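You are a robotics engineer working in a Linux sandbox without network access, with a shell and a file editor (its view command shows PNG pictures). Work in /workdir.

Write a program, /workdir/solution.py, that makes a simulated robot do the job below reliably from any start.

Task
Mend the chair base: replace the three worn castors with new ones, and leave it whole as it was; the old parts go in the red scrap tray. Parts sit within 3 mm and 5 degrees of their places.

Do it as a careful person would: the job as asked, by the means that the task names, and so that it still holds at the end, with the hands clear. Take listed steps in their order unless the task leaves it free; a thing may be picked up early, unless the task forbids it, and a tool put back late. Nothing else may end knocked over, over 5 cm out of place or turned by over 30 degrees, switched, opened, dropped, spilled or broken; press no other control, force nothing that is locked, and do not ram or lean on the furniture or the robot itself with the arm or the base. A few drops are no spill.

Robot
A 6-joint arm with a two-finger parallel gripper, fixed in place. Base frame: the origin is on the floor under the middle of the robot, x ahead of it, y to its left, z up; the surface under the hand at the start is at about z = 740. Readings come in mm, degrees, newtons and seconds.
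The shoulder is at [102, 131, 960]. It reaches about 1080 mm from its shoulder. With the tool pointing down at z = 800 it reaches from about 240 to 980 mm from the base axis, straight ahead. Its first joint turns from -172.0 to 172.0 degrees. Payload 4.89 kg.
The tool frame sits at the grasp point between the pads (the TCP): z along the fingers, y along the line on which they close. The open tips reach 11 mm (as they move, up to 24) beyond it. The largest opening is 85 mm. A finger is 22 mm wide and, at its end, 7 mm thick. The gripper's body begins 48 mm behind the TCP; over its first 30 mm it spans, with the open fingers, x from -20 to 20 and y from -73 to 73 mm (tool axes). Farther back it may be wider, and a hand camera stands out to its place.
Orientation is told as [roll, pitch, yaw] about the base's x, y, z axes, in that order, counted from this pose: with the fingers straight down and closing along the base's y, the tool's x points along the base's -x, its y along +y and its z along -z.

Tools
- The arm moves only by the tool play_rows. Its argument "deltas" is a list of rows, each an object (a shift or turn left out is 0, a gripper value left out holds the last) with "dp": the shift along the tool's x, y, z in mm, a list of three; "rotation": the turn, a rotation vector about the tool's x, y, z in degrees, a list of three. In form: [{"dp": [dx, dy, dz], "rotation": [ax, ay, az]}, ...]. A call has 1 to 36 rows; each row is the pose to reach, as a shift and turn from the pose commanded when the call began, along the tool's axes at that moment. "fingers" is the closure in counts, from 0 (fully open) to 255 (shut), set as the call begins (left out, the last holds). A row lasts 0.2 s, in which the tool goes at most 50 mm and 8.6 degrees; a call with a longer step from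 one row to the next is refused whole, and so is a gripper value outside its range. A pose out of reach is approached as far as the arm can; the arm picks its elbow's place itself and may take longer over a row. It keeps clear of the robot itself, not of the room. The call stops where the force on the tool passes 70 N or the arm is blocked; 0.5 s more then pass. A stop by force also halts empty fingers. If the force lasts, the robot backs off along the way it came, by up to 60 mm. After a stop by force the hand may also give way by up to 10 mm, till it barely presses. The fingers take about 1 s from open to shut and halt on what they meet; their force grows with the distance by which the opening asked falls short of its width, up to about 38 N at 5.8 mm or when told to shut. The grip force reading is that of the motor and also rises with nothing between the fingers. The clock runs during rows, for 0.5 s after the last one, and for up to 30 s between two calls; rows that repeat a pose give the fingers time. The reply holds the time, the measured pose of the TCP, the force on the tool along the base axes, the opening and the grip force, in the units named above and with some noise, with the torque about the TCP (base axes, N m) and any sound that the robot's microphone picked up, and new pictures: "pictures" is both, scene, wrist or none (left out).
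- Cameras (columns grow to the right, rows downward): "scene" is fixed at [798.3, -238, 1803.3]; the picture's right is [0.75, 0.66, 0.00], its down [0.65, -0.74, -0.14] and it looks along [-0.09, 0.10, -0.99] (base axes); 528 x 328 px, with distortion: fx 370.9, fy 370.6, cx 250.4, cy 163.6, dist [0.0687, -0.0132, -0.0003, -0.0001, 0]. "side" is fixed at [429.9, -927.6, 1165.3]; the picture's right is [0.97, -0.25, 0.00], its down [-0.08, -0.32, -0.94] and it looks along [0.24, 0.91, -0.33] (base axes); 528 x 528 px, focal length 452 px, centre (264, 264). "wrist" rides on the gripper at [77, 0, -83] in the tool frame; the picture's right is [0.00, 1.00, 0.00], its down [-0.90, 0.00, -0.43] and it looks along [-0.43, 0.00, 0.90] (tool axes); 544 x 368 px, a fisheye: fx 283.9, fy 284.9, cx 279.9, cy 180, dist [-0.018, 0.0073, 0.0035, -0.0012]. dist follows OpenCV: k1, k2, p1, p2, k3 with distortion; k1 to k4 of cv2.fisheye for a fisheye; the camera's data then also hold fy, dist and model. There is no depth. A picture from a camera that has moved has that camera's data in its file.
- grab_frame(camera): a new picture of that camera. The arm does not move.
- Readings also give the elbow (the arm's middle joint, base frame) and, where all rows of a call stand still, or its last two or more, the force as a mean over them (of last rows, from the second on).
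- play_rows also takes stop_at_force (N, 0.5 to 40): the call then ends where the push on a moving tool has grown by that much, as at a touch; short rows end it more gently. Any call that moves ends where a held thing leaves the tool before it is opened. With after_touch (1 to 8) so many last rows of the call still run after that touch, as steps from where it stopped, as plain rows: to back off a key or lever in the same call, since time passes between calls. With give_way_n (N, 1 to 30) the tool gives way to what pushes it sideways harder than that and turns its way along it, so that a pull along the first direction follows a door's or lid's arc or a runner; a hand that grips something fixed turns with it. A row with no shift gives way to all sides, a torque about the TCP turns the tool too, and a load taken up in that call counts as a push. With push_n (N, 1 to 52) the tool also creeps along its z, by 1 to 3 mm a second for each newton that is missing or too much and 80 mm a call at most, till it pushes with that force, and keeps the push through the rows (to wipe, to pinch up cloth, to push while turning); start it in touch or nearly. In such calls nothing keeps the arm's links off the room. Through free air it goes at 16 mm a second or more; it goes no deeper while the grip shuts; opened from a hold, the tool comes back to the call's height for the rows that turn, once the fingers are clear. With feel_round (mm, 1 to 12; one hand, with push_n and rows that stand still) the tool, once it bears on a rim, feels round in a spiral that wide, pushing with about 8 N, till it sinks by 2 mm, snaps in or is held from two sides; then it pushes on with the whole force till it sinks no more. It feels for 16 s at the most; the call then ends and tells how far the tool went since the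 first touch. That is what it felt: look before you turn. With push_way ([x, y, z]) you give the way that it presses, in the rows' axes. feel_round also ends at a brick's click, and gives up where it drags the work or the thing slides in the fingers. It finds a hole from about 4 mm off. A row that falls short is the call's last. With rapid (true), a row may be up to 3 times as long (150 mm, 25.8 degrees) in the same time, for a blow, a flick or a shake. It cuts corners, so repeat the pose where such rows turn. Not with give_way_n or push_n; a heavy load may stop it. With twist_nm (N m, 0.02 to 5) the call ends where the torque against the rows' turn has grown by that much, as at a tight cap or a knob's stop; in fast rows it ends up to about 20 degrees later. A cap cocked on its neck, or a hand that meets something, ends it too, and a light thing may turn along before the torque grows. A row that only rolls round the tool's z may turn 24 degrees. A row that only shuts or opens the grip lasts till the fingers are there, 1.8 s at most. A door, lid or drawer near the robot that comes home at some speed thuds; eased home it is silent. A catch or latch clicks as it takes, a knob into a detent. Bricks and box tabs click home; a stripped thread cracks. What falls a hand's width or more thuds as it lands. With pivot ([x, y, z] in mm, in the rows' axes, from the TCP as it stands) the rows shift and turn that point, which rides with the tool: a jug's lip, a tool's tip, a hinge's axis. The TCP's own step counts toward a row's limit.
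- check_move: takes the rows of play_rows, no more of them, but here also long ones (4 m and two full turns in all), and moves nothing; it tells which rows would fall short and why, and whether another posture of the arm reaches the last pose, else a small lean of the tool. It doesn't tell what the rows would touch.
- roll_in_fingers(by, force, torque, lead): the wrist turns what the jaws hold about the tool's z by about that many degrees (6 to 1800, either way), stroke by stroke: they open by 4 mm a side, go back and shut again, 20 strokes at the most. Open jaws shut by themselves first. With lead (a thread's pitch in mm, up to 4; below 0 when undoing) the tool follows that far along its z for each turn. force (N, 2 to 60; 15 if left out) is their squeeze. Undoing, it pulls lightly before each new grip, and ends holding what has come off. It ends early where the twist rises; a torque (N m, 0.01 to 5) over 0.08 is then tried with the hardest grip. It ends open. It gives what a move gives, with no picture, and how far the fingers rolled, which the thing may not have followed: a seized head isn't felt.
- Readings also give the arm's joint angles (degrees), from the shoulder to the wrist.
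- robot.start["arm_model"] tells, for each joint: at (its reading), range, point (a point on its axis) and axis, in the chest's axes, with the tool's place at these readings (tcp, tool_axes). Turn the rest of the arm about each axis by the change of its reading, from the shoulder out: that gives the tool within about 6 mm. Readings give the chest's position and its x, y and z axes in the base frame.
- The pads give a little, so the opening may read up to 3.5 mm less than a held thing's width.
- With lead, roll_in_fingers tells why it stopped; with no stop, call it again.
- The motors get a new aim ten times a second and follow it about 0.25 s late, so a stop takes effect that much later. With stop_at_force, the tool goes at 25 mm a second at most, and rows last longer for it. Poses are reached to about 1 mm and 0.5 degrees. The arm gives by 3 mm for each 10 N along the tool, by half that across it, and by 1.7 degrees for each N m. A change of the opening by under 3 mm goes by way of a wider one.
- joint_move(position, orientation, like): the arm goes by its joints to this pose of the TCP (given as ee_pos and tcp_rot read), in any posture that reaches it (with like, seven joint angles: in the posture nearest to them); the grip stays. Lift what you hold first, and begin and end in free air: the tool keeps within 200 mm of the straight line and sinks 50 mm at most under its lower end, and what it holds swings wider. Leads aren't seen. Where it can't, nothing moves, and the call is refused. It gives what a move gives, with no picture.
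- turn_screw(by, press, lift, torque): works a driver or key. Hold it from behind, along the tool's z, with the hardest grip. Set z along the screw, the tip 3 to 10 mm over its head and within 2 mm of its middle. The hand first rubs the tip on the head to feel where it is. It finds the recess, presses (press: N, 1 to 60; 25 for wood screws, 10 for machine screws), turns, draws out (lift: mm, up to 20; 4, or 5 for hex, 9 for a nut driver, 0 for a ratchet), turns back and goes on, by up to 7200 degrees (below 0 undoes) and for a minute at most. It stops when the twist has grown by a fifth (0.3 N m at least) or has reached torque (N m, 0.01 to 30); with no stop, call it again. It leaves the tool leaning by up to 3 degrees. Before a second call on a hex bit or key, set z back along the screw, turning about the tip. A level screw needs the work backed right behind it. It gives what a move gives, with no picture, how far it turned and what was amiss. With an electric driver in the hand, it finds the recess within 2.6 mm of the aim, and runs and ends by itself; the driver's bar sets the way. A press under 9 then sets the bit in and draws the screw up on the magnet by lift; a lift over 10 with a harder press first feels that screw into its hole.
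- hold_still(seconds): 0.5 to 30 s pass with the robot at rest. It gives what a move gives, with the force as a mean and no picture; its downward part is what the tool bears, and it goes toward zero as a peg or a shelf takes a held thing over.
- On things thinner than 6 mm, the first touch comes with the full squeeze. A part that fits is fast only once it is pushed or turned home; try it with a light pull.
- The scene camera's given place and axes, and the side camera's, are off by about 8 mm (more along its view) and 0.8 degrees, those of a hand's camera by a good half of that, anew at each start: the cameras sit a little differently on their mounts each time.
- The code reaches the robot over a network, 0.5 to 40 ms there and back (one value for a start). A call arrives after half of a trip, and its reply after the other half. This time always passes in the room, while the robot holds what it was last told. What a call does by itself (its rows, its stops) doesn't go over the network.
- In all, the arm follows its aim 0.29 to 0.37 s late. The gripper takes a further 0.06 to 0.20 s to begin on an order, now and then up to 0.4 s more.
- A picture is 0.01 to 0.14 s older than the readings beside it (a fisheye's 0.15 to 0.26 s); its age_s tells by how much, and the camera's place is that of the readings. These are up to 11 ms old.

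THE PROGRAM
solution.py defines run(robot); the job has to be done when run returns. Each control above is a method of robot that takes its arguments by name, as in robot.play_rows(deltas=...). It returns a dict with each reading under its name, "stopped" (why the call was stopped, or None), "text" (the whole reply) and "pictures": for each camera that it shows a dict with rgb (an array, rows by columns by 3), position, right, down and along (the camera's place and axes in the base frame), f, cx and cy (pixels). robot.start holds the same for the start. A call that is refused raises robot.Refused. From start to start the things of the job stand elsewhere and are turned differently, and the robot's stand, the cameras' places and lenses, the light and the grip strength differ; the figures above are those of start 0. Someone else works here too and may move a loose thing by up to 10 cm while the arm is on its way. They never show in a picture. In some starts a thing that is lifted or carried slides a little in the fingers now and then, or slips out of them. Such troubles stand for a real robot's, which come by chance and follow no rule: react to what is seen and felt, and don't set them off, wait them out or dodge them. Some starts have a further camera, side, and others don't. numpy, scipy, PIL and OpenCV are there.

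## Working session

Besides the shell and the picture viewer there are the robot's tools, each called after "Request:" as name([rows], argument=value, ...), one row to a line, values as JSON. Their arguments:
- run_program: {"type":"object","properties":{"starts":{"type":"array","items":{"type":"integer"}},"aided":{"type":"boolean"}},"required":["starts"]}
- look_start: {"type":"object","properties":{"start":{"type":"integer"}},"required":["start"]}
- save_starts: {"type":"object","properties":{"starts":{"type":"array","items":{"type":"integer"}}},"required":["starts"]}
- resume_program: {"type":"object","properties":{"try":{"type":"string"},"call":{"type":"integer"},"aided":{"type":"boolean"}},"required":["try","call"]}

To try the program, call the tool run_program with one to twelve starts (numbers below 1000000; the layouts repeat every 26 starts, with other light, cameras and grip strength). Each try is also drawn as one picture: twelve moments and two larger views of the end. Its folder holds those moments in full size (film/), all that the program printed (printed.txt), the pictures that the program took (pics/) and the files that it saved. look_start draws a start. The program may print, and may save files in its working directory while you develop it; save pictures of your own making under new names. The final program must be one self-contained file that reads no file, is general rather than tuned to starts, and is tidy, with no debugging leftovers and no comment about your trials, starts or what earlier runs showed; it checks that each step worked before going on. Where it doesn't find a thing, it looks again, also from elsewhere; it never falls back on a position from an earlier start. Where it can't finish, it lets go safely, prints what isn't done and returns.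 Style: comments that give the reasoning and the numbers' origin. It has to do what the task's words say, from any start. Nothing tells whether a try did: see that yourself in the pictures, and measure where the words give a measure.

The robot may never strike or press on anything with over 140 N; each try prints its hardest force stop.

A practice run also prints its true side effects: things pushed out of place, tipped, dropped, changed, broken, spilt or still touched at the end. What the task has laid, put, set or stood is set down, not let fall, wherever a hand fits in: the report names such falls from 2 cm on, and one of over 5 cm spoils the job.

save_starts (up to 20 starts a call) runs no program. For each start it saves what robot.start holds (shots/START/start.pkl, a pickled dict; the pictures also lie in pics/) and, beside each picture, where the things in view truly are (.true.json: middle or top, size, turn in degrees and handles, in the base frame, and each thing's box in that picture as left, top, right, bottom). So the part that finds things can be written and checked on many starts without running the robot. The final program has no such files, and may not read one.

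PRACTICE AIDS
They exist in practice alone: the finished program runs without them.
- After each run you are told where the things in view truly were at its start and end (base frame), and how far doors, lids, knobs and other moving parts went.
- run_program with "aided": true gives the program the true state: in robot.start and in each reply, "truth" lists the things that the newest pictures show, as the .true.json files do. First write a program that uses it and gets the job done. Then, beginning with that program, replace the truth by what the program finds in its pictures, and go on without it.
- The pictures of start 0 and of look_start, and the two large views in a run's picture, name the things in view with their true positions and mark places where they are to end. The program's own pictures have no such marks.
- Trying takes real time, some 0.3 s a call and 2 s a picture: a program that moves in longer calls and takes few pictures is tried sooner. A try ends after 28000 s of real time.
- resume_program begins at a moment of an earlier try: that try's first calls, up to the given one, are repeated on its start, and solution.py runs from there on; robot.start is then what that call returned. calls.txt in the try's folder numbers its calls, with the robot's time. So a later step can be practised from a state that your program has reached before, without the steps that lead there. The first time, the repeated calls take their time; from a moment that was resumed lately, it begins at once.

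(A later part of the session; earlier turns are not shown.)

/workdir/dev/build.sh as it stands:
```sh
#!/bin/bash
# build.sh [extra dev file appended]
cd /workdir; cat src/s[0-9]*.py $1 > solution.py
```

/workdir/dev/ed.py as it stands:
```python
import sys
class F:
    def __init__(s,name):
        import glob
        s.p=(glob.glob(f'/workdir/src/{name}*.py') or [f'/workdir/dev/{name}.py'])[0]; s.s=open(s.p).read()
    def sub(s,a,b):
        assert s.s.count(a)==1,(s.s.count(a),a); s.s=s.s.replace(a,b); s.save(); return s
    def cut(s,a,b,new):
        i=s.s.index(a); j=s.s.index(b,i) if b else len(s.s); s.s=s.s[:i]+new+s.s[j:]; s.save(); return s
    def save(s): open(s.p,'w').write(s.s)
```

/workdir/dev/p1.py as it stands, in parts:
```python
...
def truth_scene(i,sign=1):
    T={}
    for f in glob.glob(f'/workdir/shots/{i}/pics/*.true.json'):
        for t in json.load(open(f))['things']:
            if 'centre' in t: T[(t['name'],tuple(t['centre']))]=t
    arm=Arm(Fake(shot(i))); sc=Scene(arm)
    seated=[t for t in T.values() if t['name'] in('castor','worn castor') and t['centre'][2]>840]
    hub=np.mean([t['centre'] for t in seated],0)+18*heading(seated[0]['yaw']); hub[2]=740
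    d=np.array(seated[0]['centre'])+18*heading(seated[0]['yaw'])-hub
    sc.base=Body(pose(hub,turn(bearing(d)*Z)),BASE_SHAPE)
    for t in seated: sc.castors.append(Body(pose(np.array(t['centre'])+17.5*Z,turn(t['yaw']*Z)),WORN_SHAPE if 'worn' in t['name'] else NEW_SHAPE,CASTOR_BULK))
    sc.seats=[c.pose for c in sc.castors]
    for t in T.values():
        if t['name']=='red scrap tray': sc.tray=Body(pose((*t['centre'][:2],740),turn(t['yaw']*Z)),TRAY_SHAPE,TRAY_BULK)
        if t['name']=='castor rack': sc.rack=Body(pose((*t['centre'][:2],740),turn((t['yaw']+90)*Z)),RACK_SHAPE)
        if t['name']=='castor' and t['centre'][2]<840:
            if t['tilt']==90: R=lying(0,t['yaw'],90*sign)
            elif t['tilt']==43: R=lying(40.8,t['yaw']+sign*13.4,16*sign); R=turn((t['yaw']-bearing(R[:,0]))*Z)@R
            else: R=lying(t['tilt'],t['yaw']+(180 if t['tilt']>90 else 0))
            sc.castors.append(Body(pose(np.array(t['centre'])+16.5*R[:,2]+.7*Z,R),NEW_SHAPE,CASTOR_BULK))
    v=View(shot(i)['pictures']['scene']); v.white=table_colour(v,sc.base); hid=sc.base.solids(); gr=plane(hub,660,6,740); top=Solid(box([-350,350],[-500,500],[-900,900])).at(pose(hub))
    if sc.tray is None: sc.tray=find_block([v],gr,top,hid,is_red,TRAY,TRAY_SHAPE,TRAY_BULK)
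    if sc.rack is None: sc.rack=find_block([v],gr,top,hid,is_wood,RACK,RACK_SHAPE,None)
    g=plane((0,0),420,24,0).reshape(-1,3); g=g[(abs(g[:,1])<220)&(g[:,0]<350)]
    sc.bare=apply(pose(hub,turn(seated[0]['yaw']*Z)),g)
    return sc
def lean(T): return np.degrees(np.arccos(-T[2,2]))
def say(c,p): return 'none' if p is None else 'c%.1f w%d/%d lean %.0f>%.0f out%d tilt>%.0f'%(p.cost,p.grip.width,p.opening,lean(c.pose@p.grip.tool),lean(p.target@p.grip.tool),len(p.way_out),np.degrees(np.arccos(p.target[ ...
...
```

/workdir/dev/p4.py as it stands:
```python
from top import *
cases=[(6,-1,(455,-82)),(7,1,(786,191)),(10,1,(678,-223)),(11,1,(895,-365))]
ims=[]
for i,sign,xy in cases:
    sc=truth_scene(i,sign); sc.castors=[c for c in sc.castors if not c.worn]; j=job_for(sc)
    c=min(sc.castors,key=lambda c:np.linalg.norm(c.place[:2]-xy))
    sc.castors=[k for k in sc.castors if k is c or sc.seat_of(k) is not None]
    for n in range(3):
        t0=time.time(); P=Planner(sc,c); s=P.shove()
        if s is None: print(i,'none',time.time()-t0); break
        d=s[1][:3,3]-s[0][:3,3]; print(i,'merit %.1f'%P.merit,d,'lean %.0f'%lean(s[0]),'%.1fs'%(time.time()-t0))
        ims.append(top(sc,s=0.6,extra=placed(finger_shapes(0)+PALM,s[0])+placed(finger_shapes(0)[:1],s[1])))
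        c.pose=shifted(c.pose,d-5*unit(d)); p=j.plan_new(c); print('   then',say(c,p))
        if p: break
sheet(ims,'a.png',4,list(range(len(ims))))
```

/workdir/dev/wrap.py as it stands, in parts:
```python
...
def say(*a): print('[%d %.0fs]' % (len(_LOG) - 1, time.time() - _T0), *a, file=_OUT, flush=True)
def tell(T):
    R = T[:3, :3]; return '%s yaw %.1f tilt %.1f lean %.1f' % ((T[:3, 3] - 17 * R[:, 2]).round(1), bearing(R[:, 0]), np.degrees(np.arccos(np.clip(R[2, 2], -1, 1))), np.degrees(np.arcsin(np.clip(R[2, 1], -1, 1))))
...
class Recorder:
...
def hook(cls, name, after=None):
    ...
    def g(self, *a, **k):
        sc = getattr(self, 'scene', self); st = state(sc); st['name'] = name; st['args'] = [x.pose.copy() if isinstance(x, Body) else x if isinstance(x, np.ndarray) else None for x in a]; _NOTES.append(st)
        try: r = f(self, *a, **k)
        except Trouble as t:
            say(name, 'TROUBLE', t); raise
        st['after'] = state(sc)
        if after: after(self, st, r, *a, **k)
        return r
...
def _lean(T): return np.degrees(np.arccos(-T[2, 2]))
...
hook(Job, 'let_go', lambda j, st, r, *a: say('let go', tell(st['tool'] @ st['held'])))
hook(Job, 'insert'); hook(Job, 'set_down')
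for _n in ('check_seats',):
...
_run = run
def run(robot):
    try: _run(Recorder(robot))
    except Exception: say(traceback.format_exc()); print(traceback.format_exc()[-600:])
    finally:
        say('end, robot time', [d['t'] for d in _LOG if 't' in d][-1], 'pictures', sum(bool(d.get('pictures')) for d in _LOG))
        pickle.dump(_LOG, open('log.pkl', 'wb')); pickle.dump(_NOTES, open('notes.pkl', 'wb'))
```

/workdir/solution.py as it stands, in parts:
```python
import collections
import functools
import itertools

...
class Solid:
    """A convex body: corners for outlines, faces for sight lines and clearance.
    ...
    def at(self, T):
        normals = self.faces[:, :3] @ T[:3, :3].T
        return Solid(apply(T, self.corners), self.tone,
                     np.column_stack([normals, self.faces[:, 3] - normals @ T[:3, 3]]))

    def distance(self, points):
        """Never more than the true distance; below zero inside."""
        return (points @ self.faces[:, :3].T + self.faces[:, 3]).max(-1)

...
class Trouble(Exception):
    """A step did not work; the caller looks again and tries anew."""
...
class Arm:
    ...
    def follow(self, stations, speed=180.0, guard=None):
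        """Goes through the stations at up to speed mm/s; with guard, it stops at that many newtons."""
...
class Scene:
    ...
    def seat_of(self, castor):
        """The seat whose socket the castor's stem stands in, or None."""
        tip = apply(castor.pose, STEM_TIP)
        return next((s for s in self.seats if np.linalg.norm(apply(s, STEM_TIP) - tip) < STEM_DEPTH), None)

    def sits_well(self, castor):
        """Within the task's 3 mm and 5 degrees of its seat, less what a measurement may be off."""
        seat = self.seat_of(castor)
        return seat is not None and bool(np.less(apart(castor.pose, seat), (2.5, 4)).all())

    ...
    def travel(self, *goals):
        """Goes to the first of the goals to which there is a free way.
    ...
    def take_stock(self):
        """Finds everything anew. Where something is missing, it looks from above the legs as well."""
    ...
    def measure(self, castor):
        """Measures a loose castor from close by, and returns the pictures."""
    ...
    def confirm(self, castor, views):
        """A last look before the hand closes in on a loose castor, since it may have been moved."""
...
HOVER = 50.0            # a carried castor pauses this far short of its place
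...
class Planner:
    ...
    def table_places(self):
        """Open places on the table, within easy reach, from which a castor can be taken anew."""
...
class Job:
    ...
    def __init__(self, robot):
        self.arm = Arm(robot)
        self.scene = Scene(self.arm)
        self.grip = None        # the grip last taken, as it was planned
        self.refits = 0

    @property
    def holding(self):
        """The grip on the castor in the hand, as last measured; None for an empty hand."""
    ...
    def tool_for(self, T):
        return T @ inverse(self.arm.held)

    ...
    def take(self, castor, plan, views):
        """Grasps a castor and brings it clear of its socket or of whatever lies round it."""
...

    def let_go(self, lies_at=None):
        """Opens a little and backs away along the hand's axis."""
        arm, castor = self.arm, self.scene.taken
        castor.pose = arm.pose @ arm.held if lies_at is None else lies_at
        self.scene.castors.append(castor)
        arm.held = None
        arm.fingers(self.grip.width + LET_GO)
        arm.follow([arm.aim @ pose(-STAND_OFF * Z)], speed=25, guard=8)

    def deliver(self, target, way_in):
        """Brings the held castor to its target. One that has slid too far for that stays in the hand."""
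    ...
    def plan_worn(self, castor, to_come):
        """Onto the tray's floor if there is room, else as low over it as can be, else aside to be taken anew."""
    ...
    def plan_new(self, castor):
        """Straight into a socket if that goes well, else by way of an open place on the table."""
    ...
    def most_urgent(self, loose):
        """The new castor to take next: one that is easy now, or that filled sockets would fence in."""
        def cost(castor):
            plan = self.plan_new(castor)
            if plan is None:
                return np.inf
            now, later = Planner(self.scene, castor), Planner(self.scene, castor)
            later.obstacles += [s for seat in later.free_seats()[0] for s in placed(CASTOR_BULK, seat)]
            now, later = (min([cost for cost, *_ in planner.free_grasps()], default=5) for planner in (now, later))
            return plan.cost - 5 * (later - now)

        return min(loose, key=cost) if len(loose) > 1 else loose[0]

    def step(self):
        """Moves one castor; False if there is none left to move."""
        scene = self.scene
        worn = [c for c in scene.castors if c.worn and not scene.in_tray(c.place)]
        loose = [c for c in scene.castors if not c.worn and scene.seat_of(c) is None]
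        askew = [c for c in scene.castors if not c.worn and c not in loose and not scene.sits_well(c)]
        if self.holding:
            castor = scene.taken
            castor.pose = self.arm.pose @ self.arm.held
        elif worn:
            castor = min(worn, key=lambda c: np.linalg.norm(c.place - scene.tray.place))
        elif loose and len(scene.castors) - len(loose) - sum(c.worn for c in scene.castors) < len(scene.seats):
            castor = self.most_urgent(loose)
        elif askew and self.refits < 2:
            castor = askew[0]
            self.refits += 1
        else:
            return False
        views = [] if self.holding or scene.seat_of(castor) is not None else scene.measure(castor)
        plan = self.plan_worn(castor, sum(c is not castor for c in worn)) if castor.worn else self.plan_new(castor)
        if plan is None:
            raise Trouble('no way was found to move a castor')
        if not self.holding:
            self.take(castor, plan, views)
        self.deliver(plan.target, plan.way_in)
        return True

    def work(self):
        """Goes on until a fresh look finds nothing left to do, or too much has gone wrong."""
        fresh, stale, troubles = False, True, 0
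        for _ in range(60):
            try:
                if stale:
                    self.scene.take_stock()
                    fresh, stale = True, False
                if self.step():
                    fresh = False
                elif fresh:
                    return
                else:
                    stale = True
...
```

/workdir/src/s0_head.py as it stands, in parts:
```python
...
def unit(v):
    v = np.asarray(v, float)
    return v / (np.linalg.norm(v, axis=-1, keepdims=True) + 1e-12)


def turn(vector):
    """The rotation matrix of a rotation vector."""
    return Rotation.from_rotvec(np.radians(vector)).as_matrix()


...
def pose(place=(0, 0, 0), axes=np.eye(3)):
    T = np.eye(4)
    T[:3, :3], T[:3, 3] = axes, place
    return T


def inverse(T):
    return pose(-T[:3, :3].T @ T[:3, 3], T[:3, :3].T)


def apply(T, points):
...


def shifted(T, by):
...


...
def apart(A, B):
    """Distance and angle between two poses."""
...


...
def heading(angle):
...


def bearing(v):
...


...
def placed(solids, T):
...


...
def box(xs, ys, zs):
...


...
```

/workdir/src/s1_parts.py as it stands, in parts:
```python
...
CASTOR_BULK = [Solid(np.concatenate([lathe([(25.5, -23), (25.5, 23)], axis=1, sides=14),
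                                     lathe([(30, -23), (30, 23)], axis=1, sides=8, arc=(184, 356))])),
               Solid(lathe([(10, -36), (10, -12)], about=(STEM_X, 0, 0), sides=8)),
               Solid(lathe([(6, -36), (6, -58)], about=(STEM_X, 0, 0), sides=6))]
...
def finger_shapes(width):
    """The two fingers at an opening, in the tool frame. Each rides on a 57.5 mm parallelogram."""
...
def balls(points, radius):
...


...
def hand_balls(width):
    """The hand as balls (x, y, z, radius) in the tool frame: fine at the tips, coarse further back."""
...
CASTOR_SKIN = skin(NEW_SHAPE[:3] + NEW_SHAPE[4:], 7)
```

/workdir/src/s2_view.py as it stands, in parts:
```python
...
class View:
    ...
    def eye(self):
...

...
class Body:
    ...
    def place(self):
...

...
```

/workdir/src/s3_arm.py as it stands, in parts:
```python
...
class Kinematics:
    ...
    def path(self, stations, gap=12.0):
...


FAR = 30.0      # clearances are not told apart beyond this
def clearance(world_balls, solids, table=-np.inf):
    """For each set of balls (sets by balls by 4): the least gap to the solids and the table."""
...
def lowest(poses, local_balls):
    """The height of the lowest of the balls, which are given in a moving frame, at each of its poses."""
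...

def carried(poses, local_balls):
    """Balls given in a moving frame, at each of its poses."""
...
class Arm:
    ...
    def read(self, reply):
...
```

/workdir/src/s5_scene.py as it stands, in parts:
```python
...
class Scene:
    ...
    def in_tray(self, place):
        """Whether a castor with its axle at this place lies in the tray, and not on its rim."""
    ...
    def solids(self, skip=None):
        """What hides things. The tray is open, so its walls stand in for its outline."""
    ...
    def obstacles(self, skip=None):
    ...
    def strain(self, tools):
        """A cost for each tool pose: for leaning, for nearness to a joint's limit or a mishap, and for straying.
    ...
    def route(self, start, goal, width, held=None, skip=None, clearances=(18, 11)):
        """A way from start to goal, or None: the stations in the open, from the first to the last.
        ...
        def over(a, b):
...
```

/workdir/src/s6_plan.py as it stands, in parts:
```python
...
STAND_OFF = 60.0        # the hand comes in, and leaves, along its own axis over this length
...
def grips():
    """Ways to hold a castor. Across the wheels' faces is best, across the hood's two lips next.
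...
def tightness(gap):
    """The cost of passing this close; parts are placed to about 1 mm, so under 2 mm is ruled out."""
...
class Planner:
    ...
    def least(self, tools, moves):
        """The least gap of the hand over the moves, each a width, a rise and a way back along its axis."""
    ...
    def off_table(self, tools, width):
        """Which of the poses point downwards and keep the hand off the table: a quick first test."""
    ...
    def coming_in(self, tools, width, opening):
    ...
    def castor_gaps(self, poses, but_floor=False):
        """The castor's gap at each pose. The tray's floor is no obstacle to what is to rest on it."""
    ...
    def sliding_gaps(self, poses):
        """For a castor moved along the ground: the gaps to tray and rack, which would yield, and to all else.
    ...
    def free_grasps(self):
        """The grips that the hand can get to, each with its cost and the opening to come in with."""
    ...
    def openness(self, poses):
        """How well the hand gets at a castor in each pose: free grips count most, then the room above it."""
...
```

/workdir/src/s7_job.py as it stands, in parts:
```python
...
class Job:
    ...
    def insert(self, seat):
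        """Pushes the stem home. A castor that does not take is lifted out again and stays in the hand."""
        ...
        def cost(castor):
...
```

View /workdir/dev/a.png

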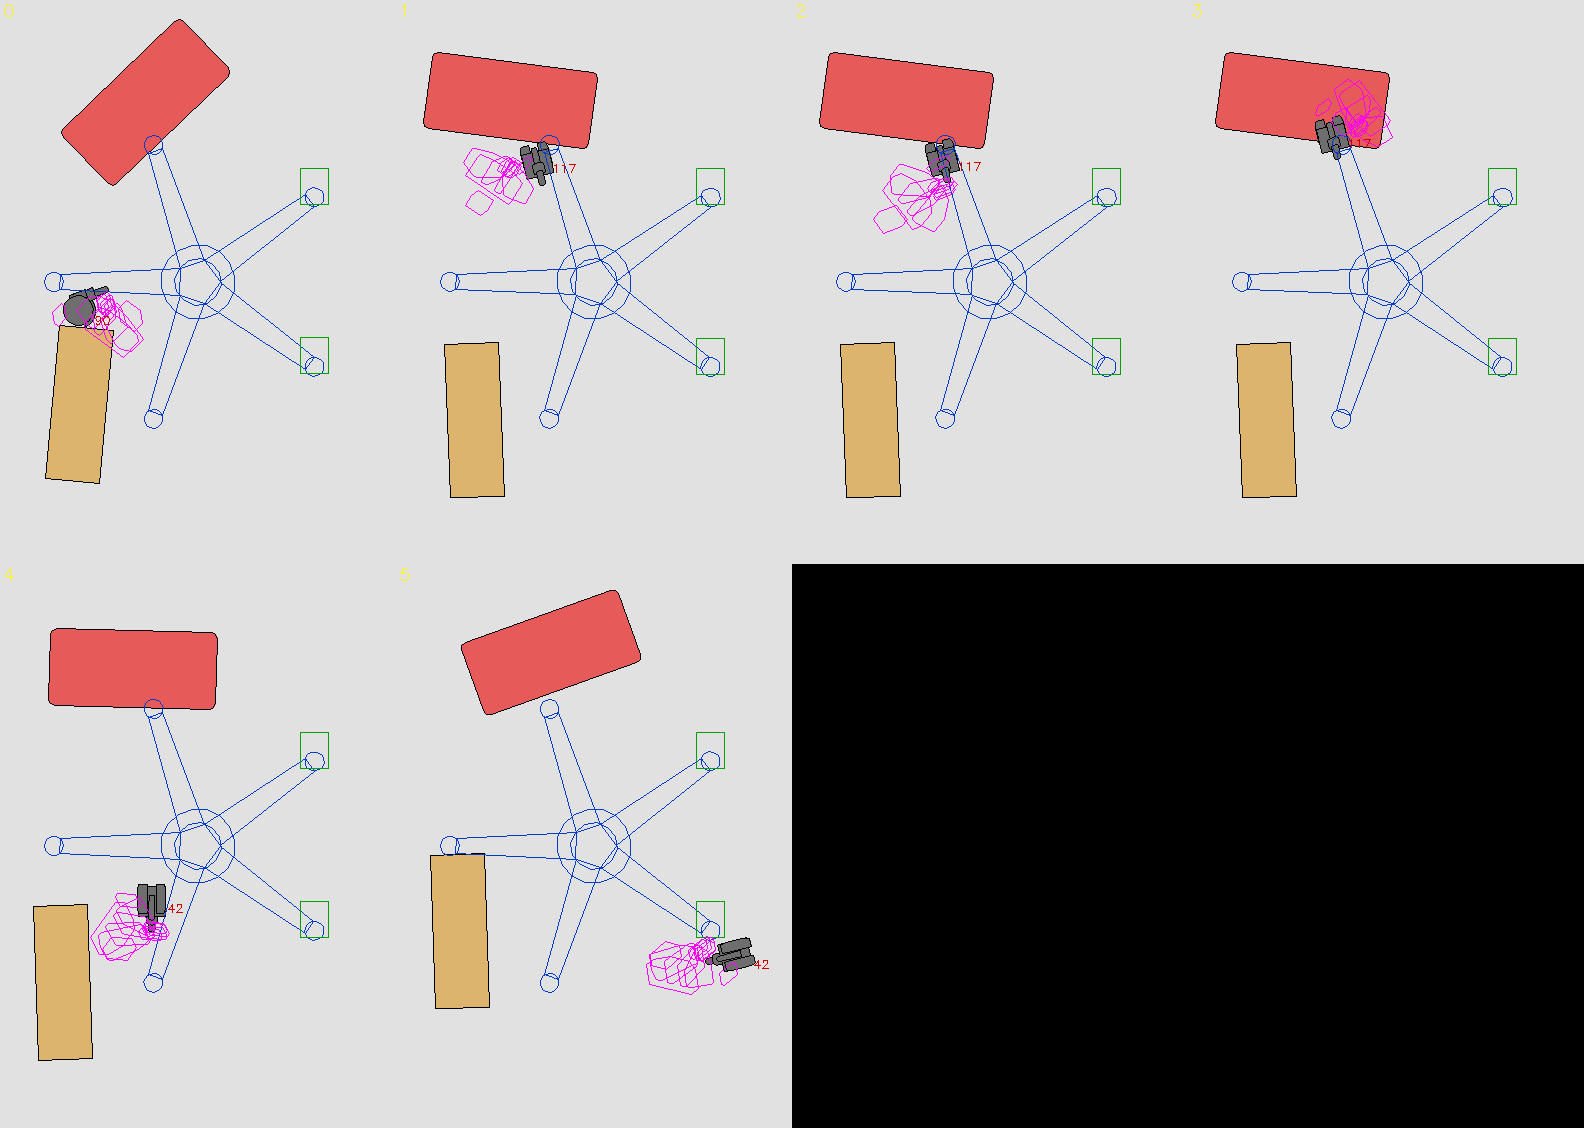

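```bash
cd /workdir/dev; export OMP_NUM_THREADS=1 OPENBLAS_NUM_THREADS=1; python - <<'E'
from ed import F
f=F('s6')
f.cut('    def sliding_gaps(self, poses):','    def free_grasps(self):','''    def sliding_gaps(self, poses):
        """The same for a castor moved along the ground. The tray counts whole, or its thin walls would be missed."""
        tray = [] if self.scene.in_tray(self.castor.place) else self.scene.tray.solids()
        return self.castor_gaps(poses, True, tray)

''')
f.sub("gaps = self.sliding_gaps(path @ inverse(grip.tool)).min(0)","gaps = self.sliding_gaps(path @ inverse(grip.tool))")
f.sub("def castor_gaps(self, poses, but_floor=False):","def castor_gaps(self, poses, but_floor=False, more=()):")
f.sub("""        return clearance(carried(poses, balls(CASTOR_SKIN, 0)), [s for s in self.obstacles if s.high[2] > floor])""",
"""        solids = [s for s in self.obstacles if s.high[2] > floor]
        return clearance(carried(poses, balls(CASTOR_SKIN, 0)), [*solids, *more])""")
f.sub("SHORT_OF = 5.0          # fingertips that are to shove a castor are set down this far from it\n","")
f.cut('    def openness(self, poses):',None,'''    def openness(self, poses):
        """How well the hand gets at a castor in each pose: free grips count most, then the room above it."""
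        above = np.stack([balls(poses[:, :3, 3] + height * Z, 35) for height in (45, 85, 125)], 1)
        total = 0.01 * np.exp(clearance(above, self.obstacles) / FAR)
        lifts = np.min([self.castor_gaps(pose(rise * Z) @ poses) for rise in (20, 40)], axis=0) > 0
        for grip in [g for g in grips() if g.back in (6, 14, 16) and g.angle % 30 == 0]:
            ok = self.off_table(poses @ grip.tool, grip.width + 12)
            if len(ok):
                tools = poses[ok] @ grip.tool
                gaps = self.least(tools, [(grip.width + 12, 0, 0), (grip.width + 12, 0, STAND_OFF)])
                total[ok] += np.exp(-2.5 * grip.cost - self.scene.strain(tools) - tightness(gaps - 2)) * (0.3 + lifts[ok])
        return total

    def fingertips(self, count=300):
        """Places for the shut fingertips, 4 mm short of the castor, with the way to push and a cost."""
        castor = self.castor
        way, lean, side, roll, rise, aside = np.random.default_rng(len(self.scene.mishaps)).uniform(
            (0, 0, 0, 0, 7, -40), (360, 1, 360, 360, 40, 40), (30000, 6)).T
        ways = heading(way).T
        tools = np.tile(pose(castor.place), (len(way), 1, 1))
        tools[:, :3, :3] = Rotation.from_euler('zyz', np.column_stack([roll, 180 - 68 * lean ** 0.5, side]), True).as_matrix()
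        tools[:, :3, 3] += aside[:, None] * np.cross(Z, ways) - 18 * tools[:, :3, 2]
        tools[:, 2, 3] += apply(castor.pose, CASTOR_SKIN)[:, 2].min() + rise - lowest(tools, PADS)
        # A push high up may tip it over.
        costs = self.scene.strain(tools) + rise / 60
        ok = np.flatnonzero(np.isfinite(costs))
        ok = close = ok[pad_gaps(castor.pose, tools[ok]) < -2]
        while len(close):
            tools[close, :3, 3] -= 3 * ways[close]
            close = close[pad_gaps(castor.pose, tools[close]) < 3]
        # The hand has to come in past the castor too, and needs room for a stroke of 20 mm at least.
        for back in (0, 15, 30):
            ok = ok[clearance(carried(tools[ok] @ pose(-back * Z), hand_balls(0)), castor.obstacles()) > 2]
        ok = ok[self.least(slid(tools[ok], 20 * ways[ok]), [(0, 0, 0)]) > 2]
        costs[ok] += tightness(self.coming_in(tools[ok], 0, 0))
        ok = ok[np.isfinite(costs[ok])]
        # The ways take turns, so that the easy ones do not crowd out the others.
        ok = ok[np.lexsort((costs[ok], way[ok] // 15))]
        ok = ok[np.argsort(np.arange(len(ok)) - np.searchsorted(way[ok] // 15, way[ok] // 15))[:count]]
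        return tools[ok], ways[ok], costs[ok]

    def shove(self):
        """The ends of the stroke with shut fingertips that gets the castor furthest into the open, or None.

        Each stroke is played through in steps of 3 mm, until the hand meets something or the castor jams.
        """
        starts, ways, costs = self.fingertips()
        poses = np.tile(self.castor.pose, (len(starts), 1, 1))
        touching = min(self.sliding_gaps(self.castor.pose[None])[0], 0)
        outcomes = {}
        for far in range(3, 91, 3):
            if len(starts) == 0:
                break
            ends = slid(starts, far * ways)
            for _ in range(2):
                poses = giving_way(poses, lambda T: pad_gaps(T, ends))
                poses = giving_way(poses, lambda T: self.sliding_gaps(T) - touching)
            gaps = self.least(ends, [(0, 0, 0)])
            ok = (gaps > 2) & (pad_gaps(poses, ends) > -3)
            starts, ends, ways, costs, poses = (values[ok] for values in (starts, ends, ways, costs, poses))
            for T, *option in zip(poses, costs + tightness(gaps[ok]) + far / 100, starts, ends):
                key = (*(T[:2, 3] // 10), bearing(T[:3, 0] + T[:3, 2]) // 20)
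                outcomes[key] = min(outcomes.get(key, (np.inf,)), (*option, T), key=lambda item: item[0])
        if not outcomes:
            return None
        costs, starts, ends, poses = map(np.array, zip(*outcomes.values()))
        gains = np.log(self.openness(poses) / self.openness(self.castor.pose[None]))
        for k in np.argsort(costs - gains)[:40]:
            if gains[k] > 0.2 and self.scene.route(self.scene.arm.aim, starts[k] @ pose(-STAND_OFF * Z), 0):
                self.merit, self.after = gains[k] - costs[k], poses[k]
                return starts[k], ends[k]
        return None
''')
f.sub('''class Planner:''','''PADS = hand_balls(0)[hand_balls(0)[:, 2] > 0]


def pad_gaps(poses, tools):
    """The gap between the shut fingertips and a castor."""
    return clearance(carried(np.linalg.inv(poses) @ tools, PADS), CASTOR_BULK)


def slid(poses, steps):
    """Poses after steps on the ground: x, y, and a turn given as the way that a point 20 mm out goes."""
    out = poses.copy()
    out[:, :2, 3] += steps[..., :2]
    out[:, :3, :3] = turn(np.degrees(steps[..., 2:] / 20) * Z) @ poses[:, :3, :3]
    return out


def giving_way(poses, gaps_of):
    """Poses after the least such step that undoes an overlap, which is how a light thing yields to a slow push."""
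    gaps = gaps_of(poses)
    slopes = np.column_stack([gaps_of(slid(poses, step)) - gaps for step in np.eye(3)])
    return slid(poses, slopes * (np.maximum(-gaps, 0) / ((slopes ** 2).sum(1) + 0.1))[:, None])


class Planner:''')
F('s0').sub("np.sin(np.radians(angle)), 0.0])","np.sin(np.radians(angle)), 0.0 * angle])")
E
python - <<'E'
s=open('/workdir/dev/p4.py').read()
s=s.replace("placed(finger_shapes(0)[:1],s[1])","placed(finger_shapes(0)[:1],s[1])+placed(CASTOR_BULK,P.after)").replace("c.pose=shifted(c.pose,d-5*unit(d))","c.pose=P.after")
open('/workdir/dev/p4.py','w').write(s)
E
python p4.py
```

```text
6 merit 1.8 [-79.85  13.58   0.  ] lean 8 66.4s
   then c4.2 w60/80 lean 0>0 out3 tilt>90
7 merit -0.1 [  9.01 -11.99   0.  ] lean 10 56.3s
   then c6.6 w11/20 lean 45>45 out2 tilt>117
10 merit 0.6 [  8.7  -71.47   0.  ] lean 27 57.0s
   then c1.6 w46/66 lean 52>10 out3 tilt>0
11 merit 3.5 [ 49.06 -29.02   0.  ] lean 37 37.0s
   then c1.9 w46/55 lean 18>60 out2 tilt>0
```

View /workdir/dev/a.png

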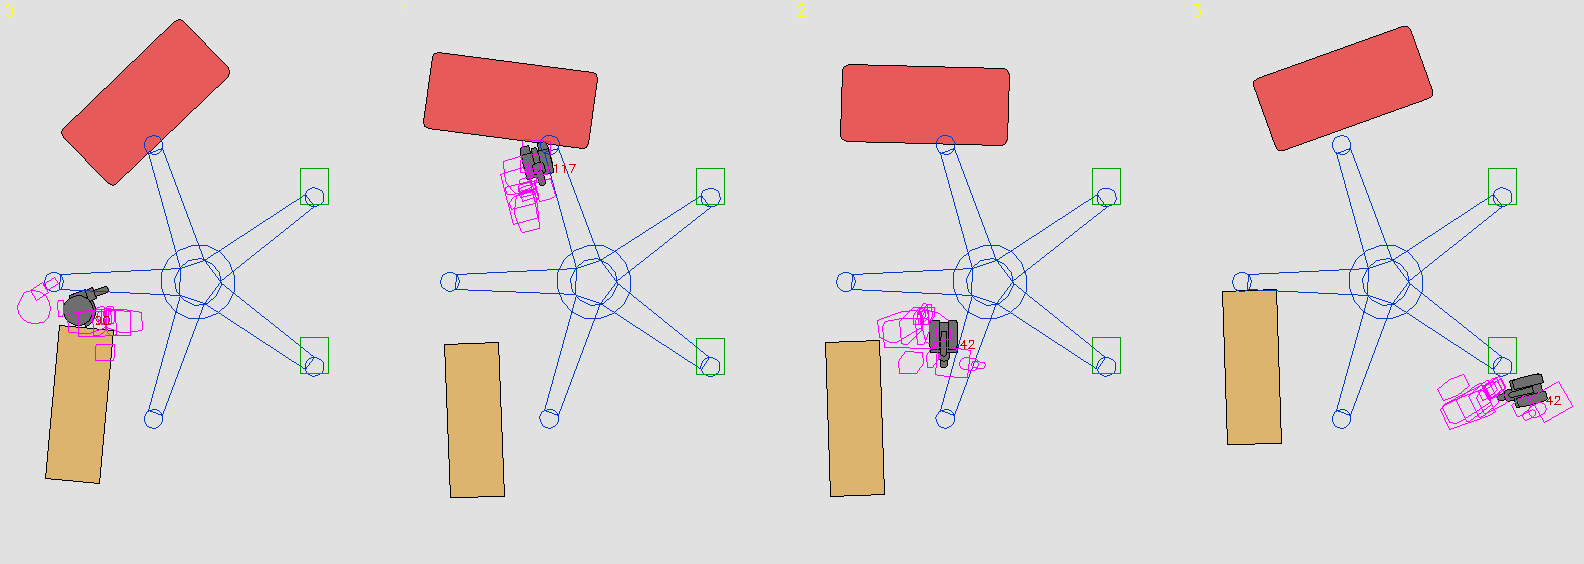

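```bash
cd /workdir/dev; export OMP_NUM_THREADS=1 OPENBLAS_NUM_THREADS=1; python - <<'E'
from ed import F
f=F('s6')
f.sub('''        """How well the hand gets at a castor in each pose: free grips count most, then the room above it."""
''','''        """How well the hand gets at a castor in each pose: by the free grips, and by the room above it."""
''')
f.sub("total = 0.01 * np.exp(clearance(above, self.obstacles) / FAR)","total = np.full(len(poses), 0.01)")
f.sub("(0.3 + lifts[ok])\n        return total","(0.3 + lifts[ok])\n        return np.log(total) + clearance(above, self.obstacles) / 12")
f.sub("gains = np.log(self.openness(poses) / self.openness(self.castor.pose[None]))","""gains = self.openness(poses) - self.openness(self.castor.pose[None])
        # The more it is to turn, the less sure is the forecast.
        costs += [apart(T, self.castor.pose)[1] / 50 for T in poses]""")
E
python - <<'E'
import cProfile,pstats,sys
sys.path.insert(0,'/workdir/dev')
from top import *
sc=truth_scene(10,1); sc.castors=[c for c in sc.castors if not c.worn]
c=min(sc.castors,key=lambda c:np.linalg.norm(c.place[:2]-(678,-223))); grips()
P=Planner(sc,c)
cProfile.run('s=P.shove()','/tmp/prof'); pstats.Stats('/tmp/prof').sort_stats('cumtime').print_stats(14)
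print(s[1][:3,3]-s[0][:3,3],P.merit,tell(c.pose),tell(P.after))
E
```

```text
Mon Dec 21 19:16:18 2026    /tmp/prof

         279740 function calls (279738 primitive calls) in 72.586 seconds

   Ordered by: cumulative time
   List reduced from 211 to 14 due to restriction <14>

   ncalls  tottime  percall  cumtime  percall filename:lineno(function)
        1    0.000    0.000   72.586   72.586 {built-in method builtins.exec}
        1    0.000    0.000   72.586   72.586 <string>:1(<module>)
        1    0.043    0.043   72.586   72.586 /workdir/src/s6_plan.py:363(shove)
      751   20.667    0.028   64.159    0.085 /workdir/src/s3_arm.py:92(clearance)
        1    0.111    0.111   63.063   63.063 /workdir/src/s6_plan.py:335(fingertips)
     6078   28.992    0.005   36.898    0.006 /workdir/src/s0_head.py:102(distance)
      295    0.055    0.000   35.517    0.120 /workdir/src/s6_plan.py:78(pad_gaps)
    42807   14.375    0.000   14.375    0.000 {method 'reduce' of 'numpy.ufunc' objects}
     7462    0.031    0.000   11.038    0.001 {method 'max' of 'numpy.ndarray' objects}
       67    0.009    0.000    8.680    0.130 /workdir/src/s3_arm.py:234(room)
       50    0.009    0.000    8.670    0.173 /workdir/src/s6_plan.py:110(least)
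      120    0.012    0.000    7.764    0.065 /workdir/src/s6_plan.py:91(giving_way)
      682    7.336    0.011    7.341    0.011 /workdir/src/s3_arm.py:113(carried)


[-6.69 35.37  0.  ] -0.5059973064893657 [ 678.  -234.   762.7] yaw -90 tilt 42.0 lean 0 [ 677.5 -210.4  762.7] yaw -81 tilt 42.0 lean 0
```

```bash
cd /workdir/dev; export OMP_NUM_THREADS=1 OPENBLAS_NUM_THREADS=1; python - <<'E'
from ed import F
f=F('s6')
f.sub("PADS = hand_balls(0)[hand_balls(0)[:, 2] > 0]","PADS = balls(box((-11, 0, 11), (-7.5, 7.5), (0, 12, 24)), 0)      # the shut fingertips, in the tool frame")
f.cut("        ok = close = ok[pad_gaps","        costs[ok] += tightness(self.coming_in",'''        ok = close = ok[pad_gaps(castor.pose, tools[ok]) < -2]
        while len(close):
            lacking = 4 - pad_gaps(castor.pose, tools[close])
            tools[close, :3, 3] -= np.maximum(lacking, 0)[:, None] * ways[close]
            close = close[lacking > 1]
        # The hand needs room for a stroke of 15 mm at least, and has to come in past the castor too.
        ok = ok[clearance(carried(tools[ok], PADS), self.obstacles) > 2]
        ok = ok[self.least(slid(tools[ok], 15 * ways[ok]), [(0, 0, 0)]) > 2]
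        fingers = hand_balls(0)[hand_balls(0)[:, 2] > -60]
        for back in (0, 15, 30):
            ok = ok[clearance(carried(tools[ok] @ pose(-back * Z), fingers), castor.obstacles()) > 2]
''')
f.sub("(30000, 6)","(15000, 6)")
E
python p4.py
```

```text
6 merit 2.6 [-89.39 -10.46   0.  ] lean 31 17.2s
   then c4.1 w60/80 lean 0>0 out3 tilt>90
7 merit -0.9 [ 16.91 -12.46   0.  ] lean 52 13.8s
   then c5.3 w54/63 lean 15>15 out3 tilt>117
10 merit 0.2 [ -6.27 -86.77   0.  ] lean 36 11.2s
   then c2.5 w46/55 lean 38>38 out1 tilt>42
11 merit 6.1 [ 54.38 -31.8    0.  ] lean 45 8.0s
   then c1.5 w46/66 lean 18>60 out1 tilt>0
```

View /workdir/dev/a.png

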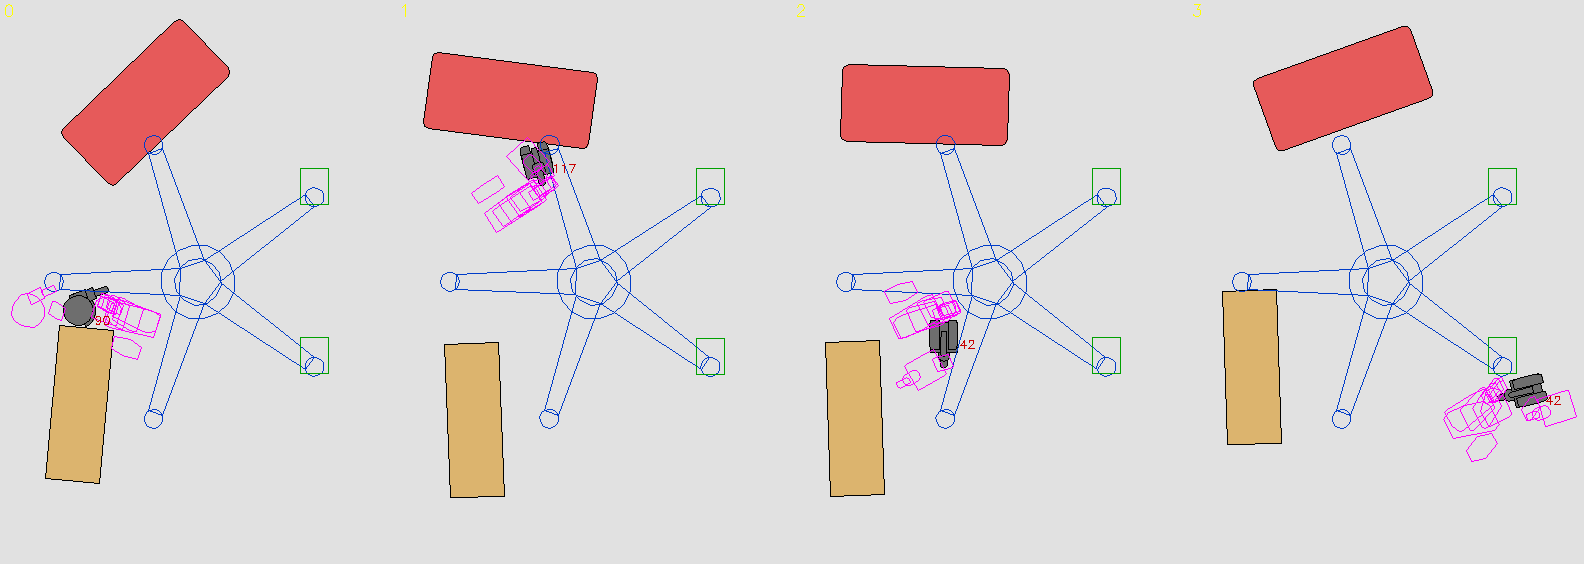

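```bash
cd /workdir/dev; export OMP_NUM_THREADS=1 OPENBLAS_NUM_THREADS=1; python - <<'E'
from ed import F
f=F('s6')
f.sub('''        outcomes = {}
''','''        # It stays 50 mm from the table's rim, or as far as it is now.
        rim = max(self.scene.top.distance(self.castor.place) + 1, -50)
        outcomes = {}
''')
f.sub("ok = (gaps > 2) & (pad_gaps(poses, ends) > -3)","ok = (gaps > 2) & (pad_gaps(poses, ends) > -3) & (self.scene.top.distance(poses[:, :3, 3]) < rim)")
f.sub("                self.merit, self.after = gains[k] - costs[k], poses[k]\n                return starts[k], ends[k]","                return starts[k], ends[k], poses[k]")
f.sub('''"""The ends of the stroke with shut fingertips that gets the castor furthest into the open, or None.

        Each stroke''','''"""The stroke that gets the castor furthest into the open, or None: its two ends and the castor after it.

        Each stroke''')
f=F('s7')
f.sub('''        self.refits = 0
''','''        self.refits = 0
        self.dead_ends = []     # places from which no way was found to move a castor
        self.stale = True       # whether things may lie otherwise than they were last seen
''')
f.sub('''    def let_go(self, lies_at=None):''','''    def shove(self, castor, views, start, end, outcome):
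        """Pushes a castor that no grip gets at into the open, with the shut fingertips."""
        arm, outside = self.arm, start @ pose(-STAND_OFF * Z)
        arm.fingers(0)
        self.scene.travel(outside)
        self.scene.confirm(castor, views)
        # A castor slides at under 1 N, so 5 N means that something is in the way.
        if arm.follow([start], speed=25, guard=5):
            arm.follow([end], speed=15, guard=5)
            arm.follow([start], speed=25, guard=8)
            castor.pose = outcome
        arm.follow([outside], speed=25, guard=8)
        self.scene.mishaps.append(start)
        self.stale = True

    def let_go(self, lies_at=None):''')
f.sub('''                return np.inf
            now, later''','''                return -np.inf
            now, later''')
f.sub('''one that is easy now, or that filled sockets would fence in."""''','''one that is stuck, that filled sockets would fence in, or that is easy."""''')
f.cut("    def step(self):","def run(robot):",'''    def step(self):
        """Moves one castor; False if there is none left to move."""
        scene = self.scene
        # A castor for which twice no way was found is left where it is.
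        movable = [c for c in scene.castors if sum(np.linalg.norm(c.place - p) < 15 for p in self.dead_ends) < 2]
        worn = [c for c in movable if c.worn and not scene.in_tray(c.place)]
        loose = [c for c in movable if not c.worn and scene.seat_of(c) is None]
        askew = [c for c in movable if not c.worn and c not in loose and not scene.sits_well(c)]
        if self.holding:
            castor = scene.taken
            castor.pose = self.arm.pose @ self.arm.held
        elif worn:
            castor = min(worn, key=lambda c: np.linalg.norm(c.place - scene.tray.place))
        elif loose and sum(scene.seat_of(c) is not None for c in scene.castors) < len(scene.seats):
            castor = self.most_urgent(loose)
        elif askew and self.refits < 2:
            castor = askew[0]
            self.refits += 1
        else:
            return False
        views = [] if self.holding or scene.seat_of(castor) is not None else scene.measure(castor)
        plan = self.plan_worn(castor, sum(c is not castor for c in worn)) if castor.worn else self.plan_new(castor)
        if plan:
            if not self.holding:
                self.take(castor, plan, views)
            self.deliver(plan.target, plan.way_in)
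        elif views and (stroke := Planner(scene, castor).shove()):
            self.shove(castor, views, *stroke)
        else:
            self.dead_ends.append(castor.place)
            raise Trouble('no way was found to move a castor')
        return True

    def work(self):
        """Goes on until a fresh look finds nothing left to do, or too much has gone wrong."""
        fresh, troubles = False, 0
        for _ in range(60):
            try:
                if self.stale:
                    self.scene.take_stock()
                    fresh, self.stale = True, False
                if self.step():
                    fresh = False
                elif fresh:
                    return
                else:
                    self.stale = True
            except Trouble as trouble:
                print(f'Looking again: {trouble}.')
                self.stale, troubles = True, troubles + 1
                if troubles > 14:
                    return

    def put_aside(self):
        """Empties the hand over an open place on the table, or failing that just where it is."""
        arm, scene = self.arm, self.scene
        scene.taken.pose = arm.pose @ arm.held
        planner = Planner(scene, scene.taken, self.holding)
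        plan = planner.plan(planner.table_places())
        with contextlib.suppress(Trouble):
            if plan:
                scene.travel(self.tool_for(shifted(plan.target, HOVER * Z)))
        with contextlib.suppress(Trouble):
            arm.follow([shifted(arm.aim, (scene.table - arm.aim[2, 3]) * Z)], speed=20, guard=3)
        if self.holding:
            self.let_go()

    def finish(self):
        """Leaves the hand empty and clear, and tells what is not done."""
        arm, scene = self.arm, self.scene
        try:
            if self.holding:
                self.put_aside()
            if arm.aim[2, 3] < scene.table + 200:
                scene.travel(*(shifted(arm.aim, rise * Z) for rise in (200, 120, 60)))
        except Trouble as trouble:
            print(f'The hand may not be clear: {trouble}.')
        fitted_count = sum(not c.worn and scene.sits_well(c) for c in scene.castors)
        scrapped = sum(c.worn and scene.in_tray(c.place) for c in scene.castors) if scene.tray else 0
        if fitted_count < 5:
            print(f'Not done: {5 - fitted_count} of the five sockets lack a sound castor that sits well.')
        if scrapped < 3:
            print(f'Not done: {3 - scrapped} of the three worn castors are not in the scrap tray.')
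        if fitted_count == 5 and scrapped == 3:
            print('Done: the base has five sound castors, and the three worn ones lie in the scrap tray.')


''')
F('s0').sub("import collections\n","import collections\nimport contextlib\n")
F('wrap').sub("hook(Job, 'insert');","hook(Job, 'shove', lambda j, st, r, c, v, a, b, T: say('shoved', b[:3, 3] - a[:3, 3], 'lean %.0f' % _lean(a), 'expect', tell(T))); hook(Job, 'insert');")
F('p1').sub("    return sc\n","    sc.top=Solid(box([-295,328],[-410,610],[-900,900])).at(pose(hub,turn((seated[0]['yaw']+90)*Z)))\n    return sc\n")
E
cd ..; dev/build.sh dev/wrap.py; python -c "
import solution"
```

```text
(no output)
```

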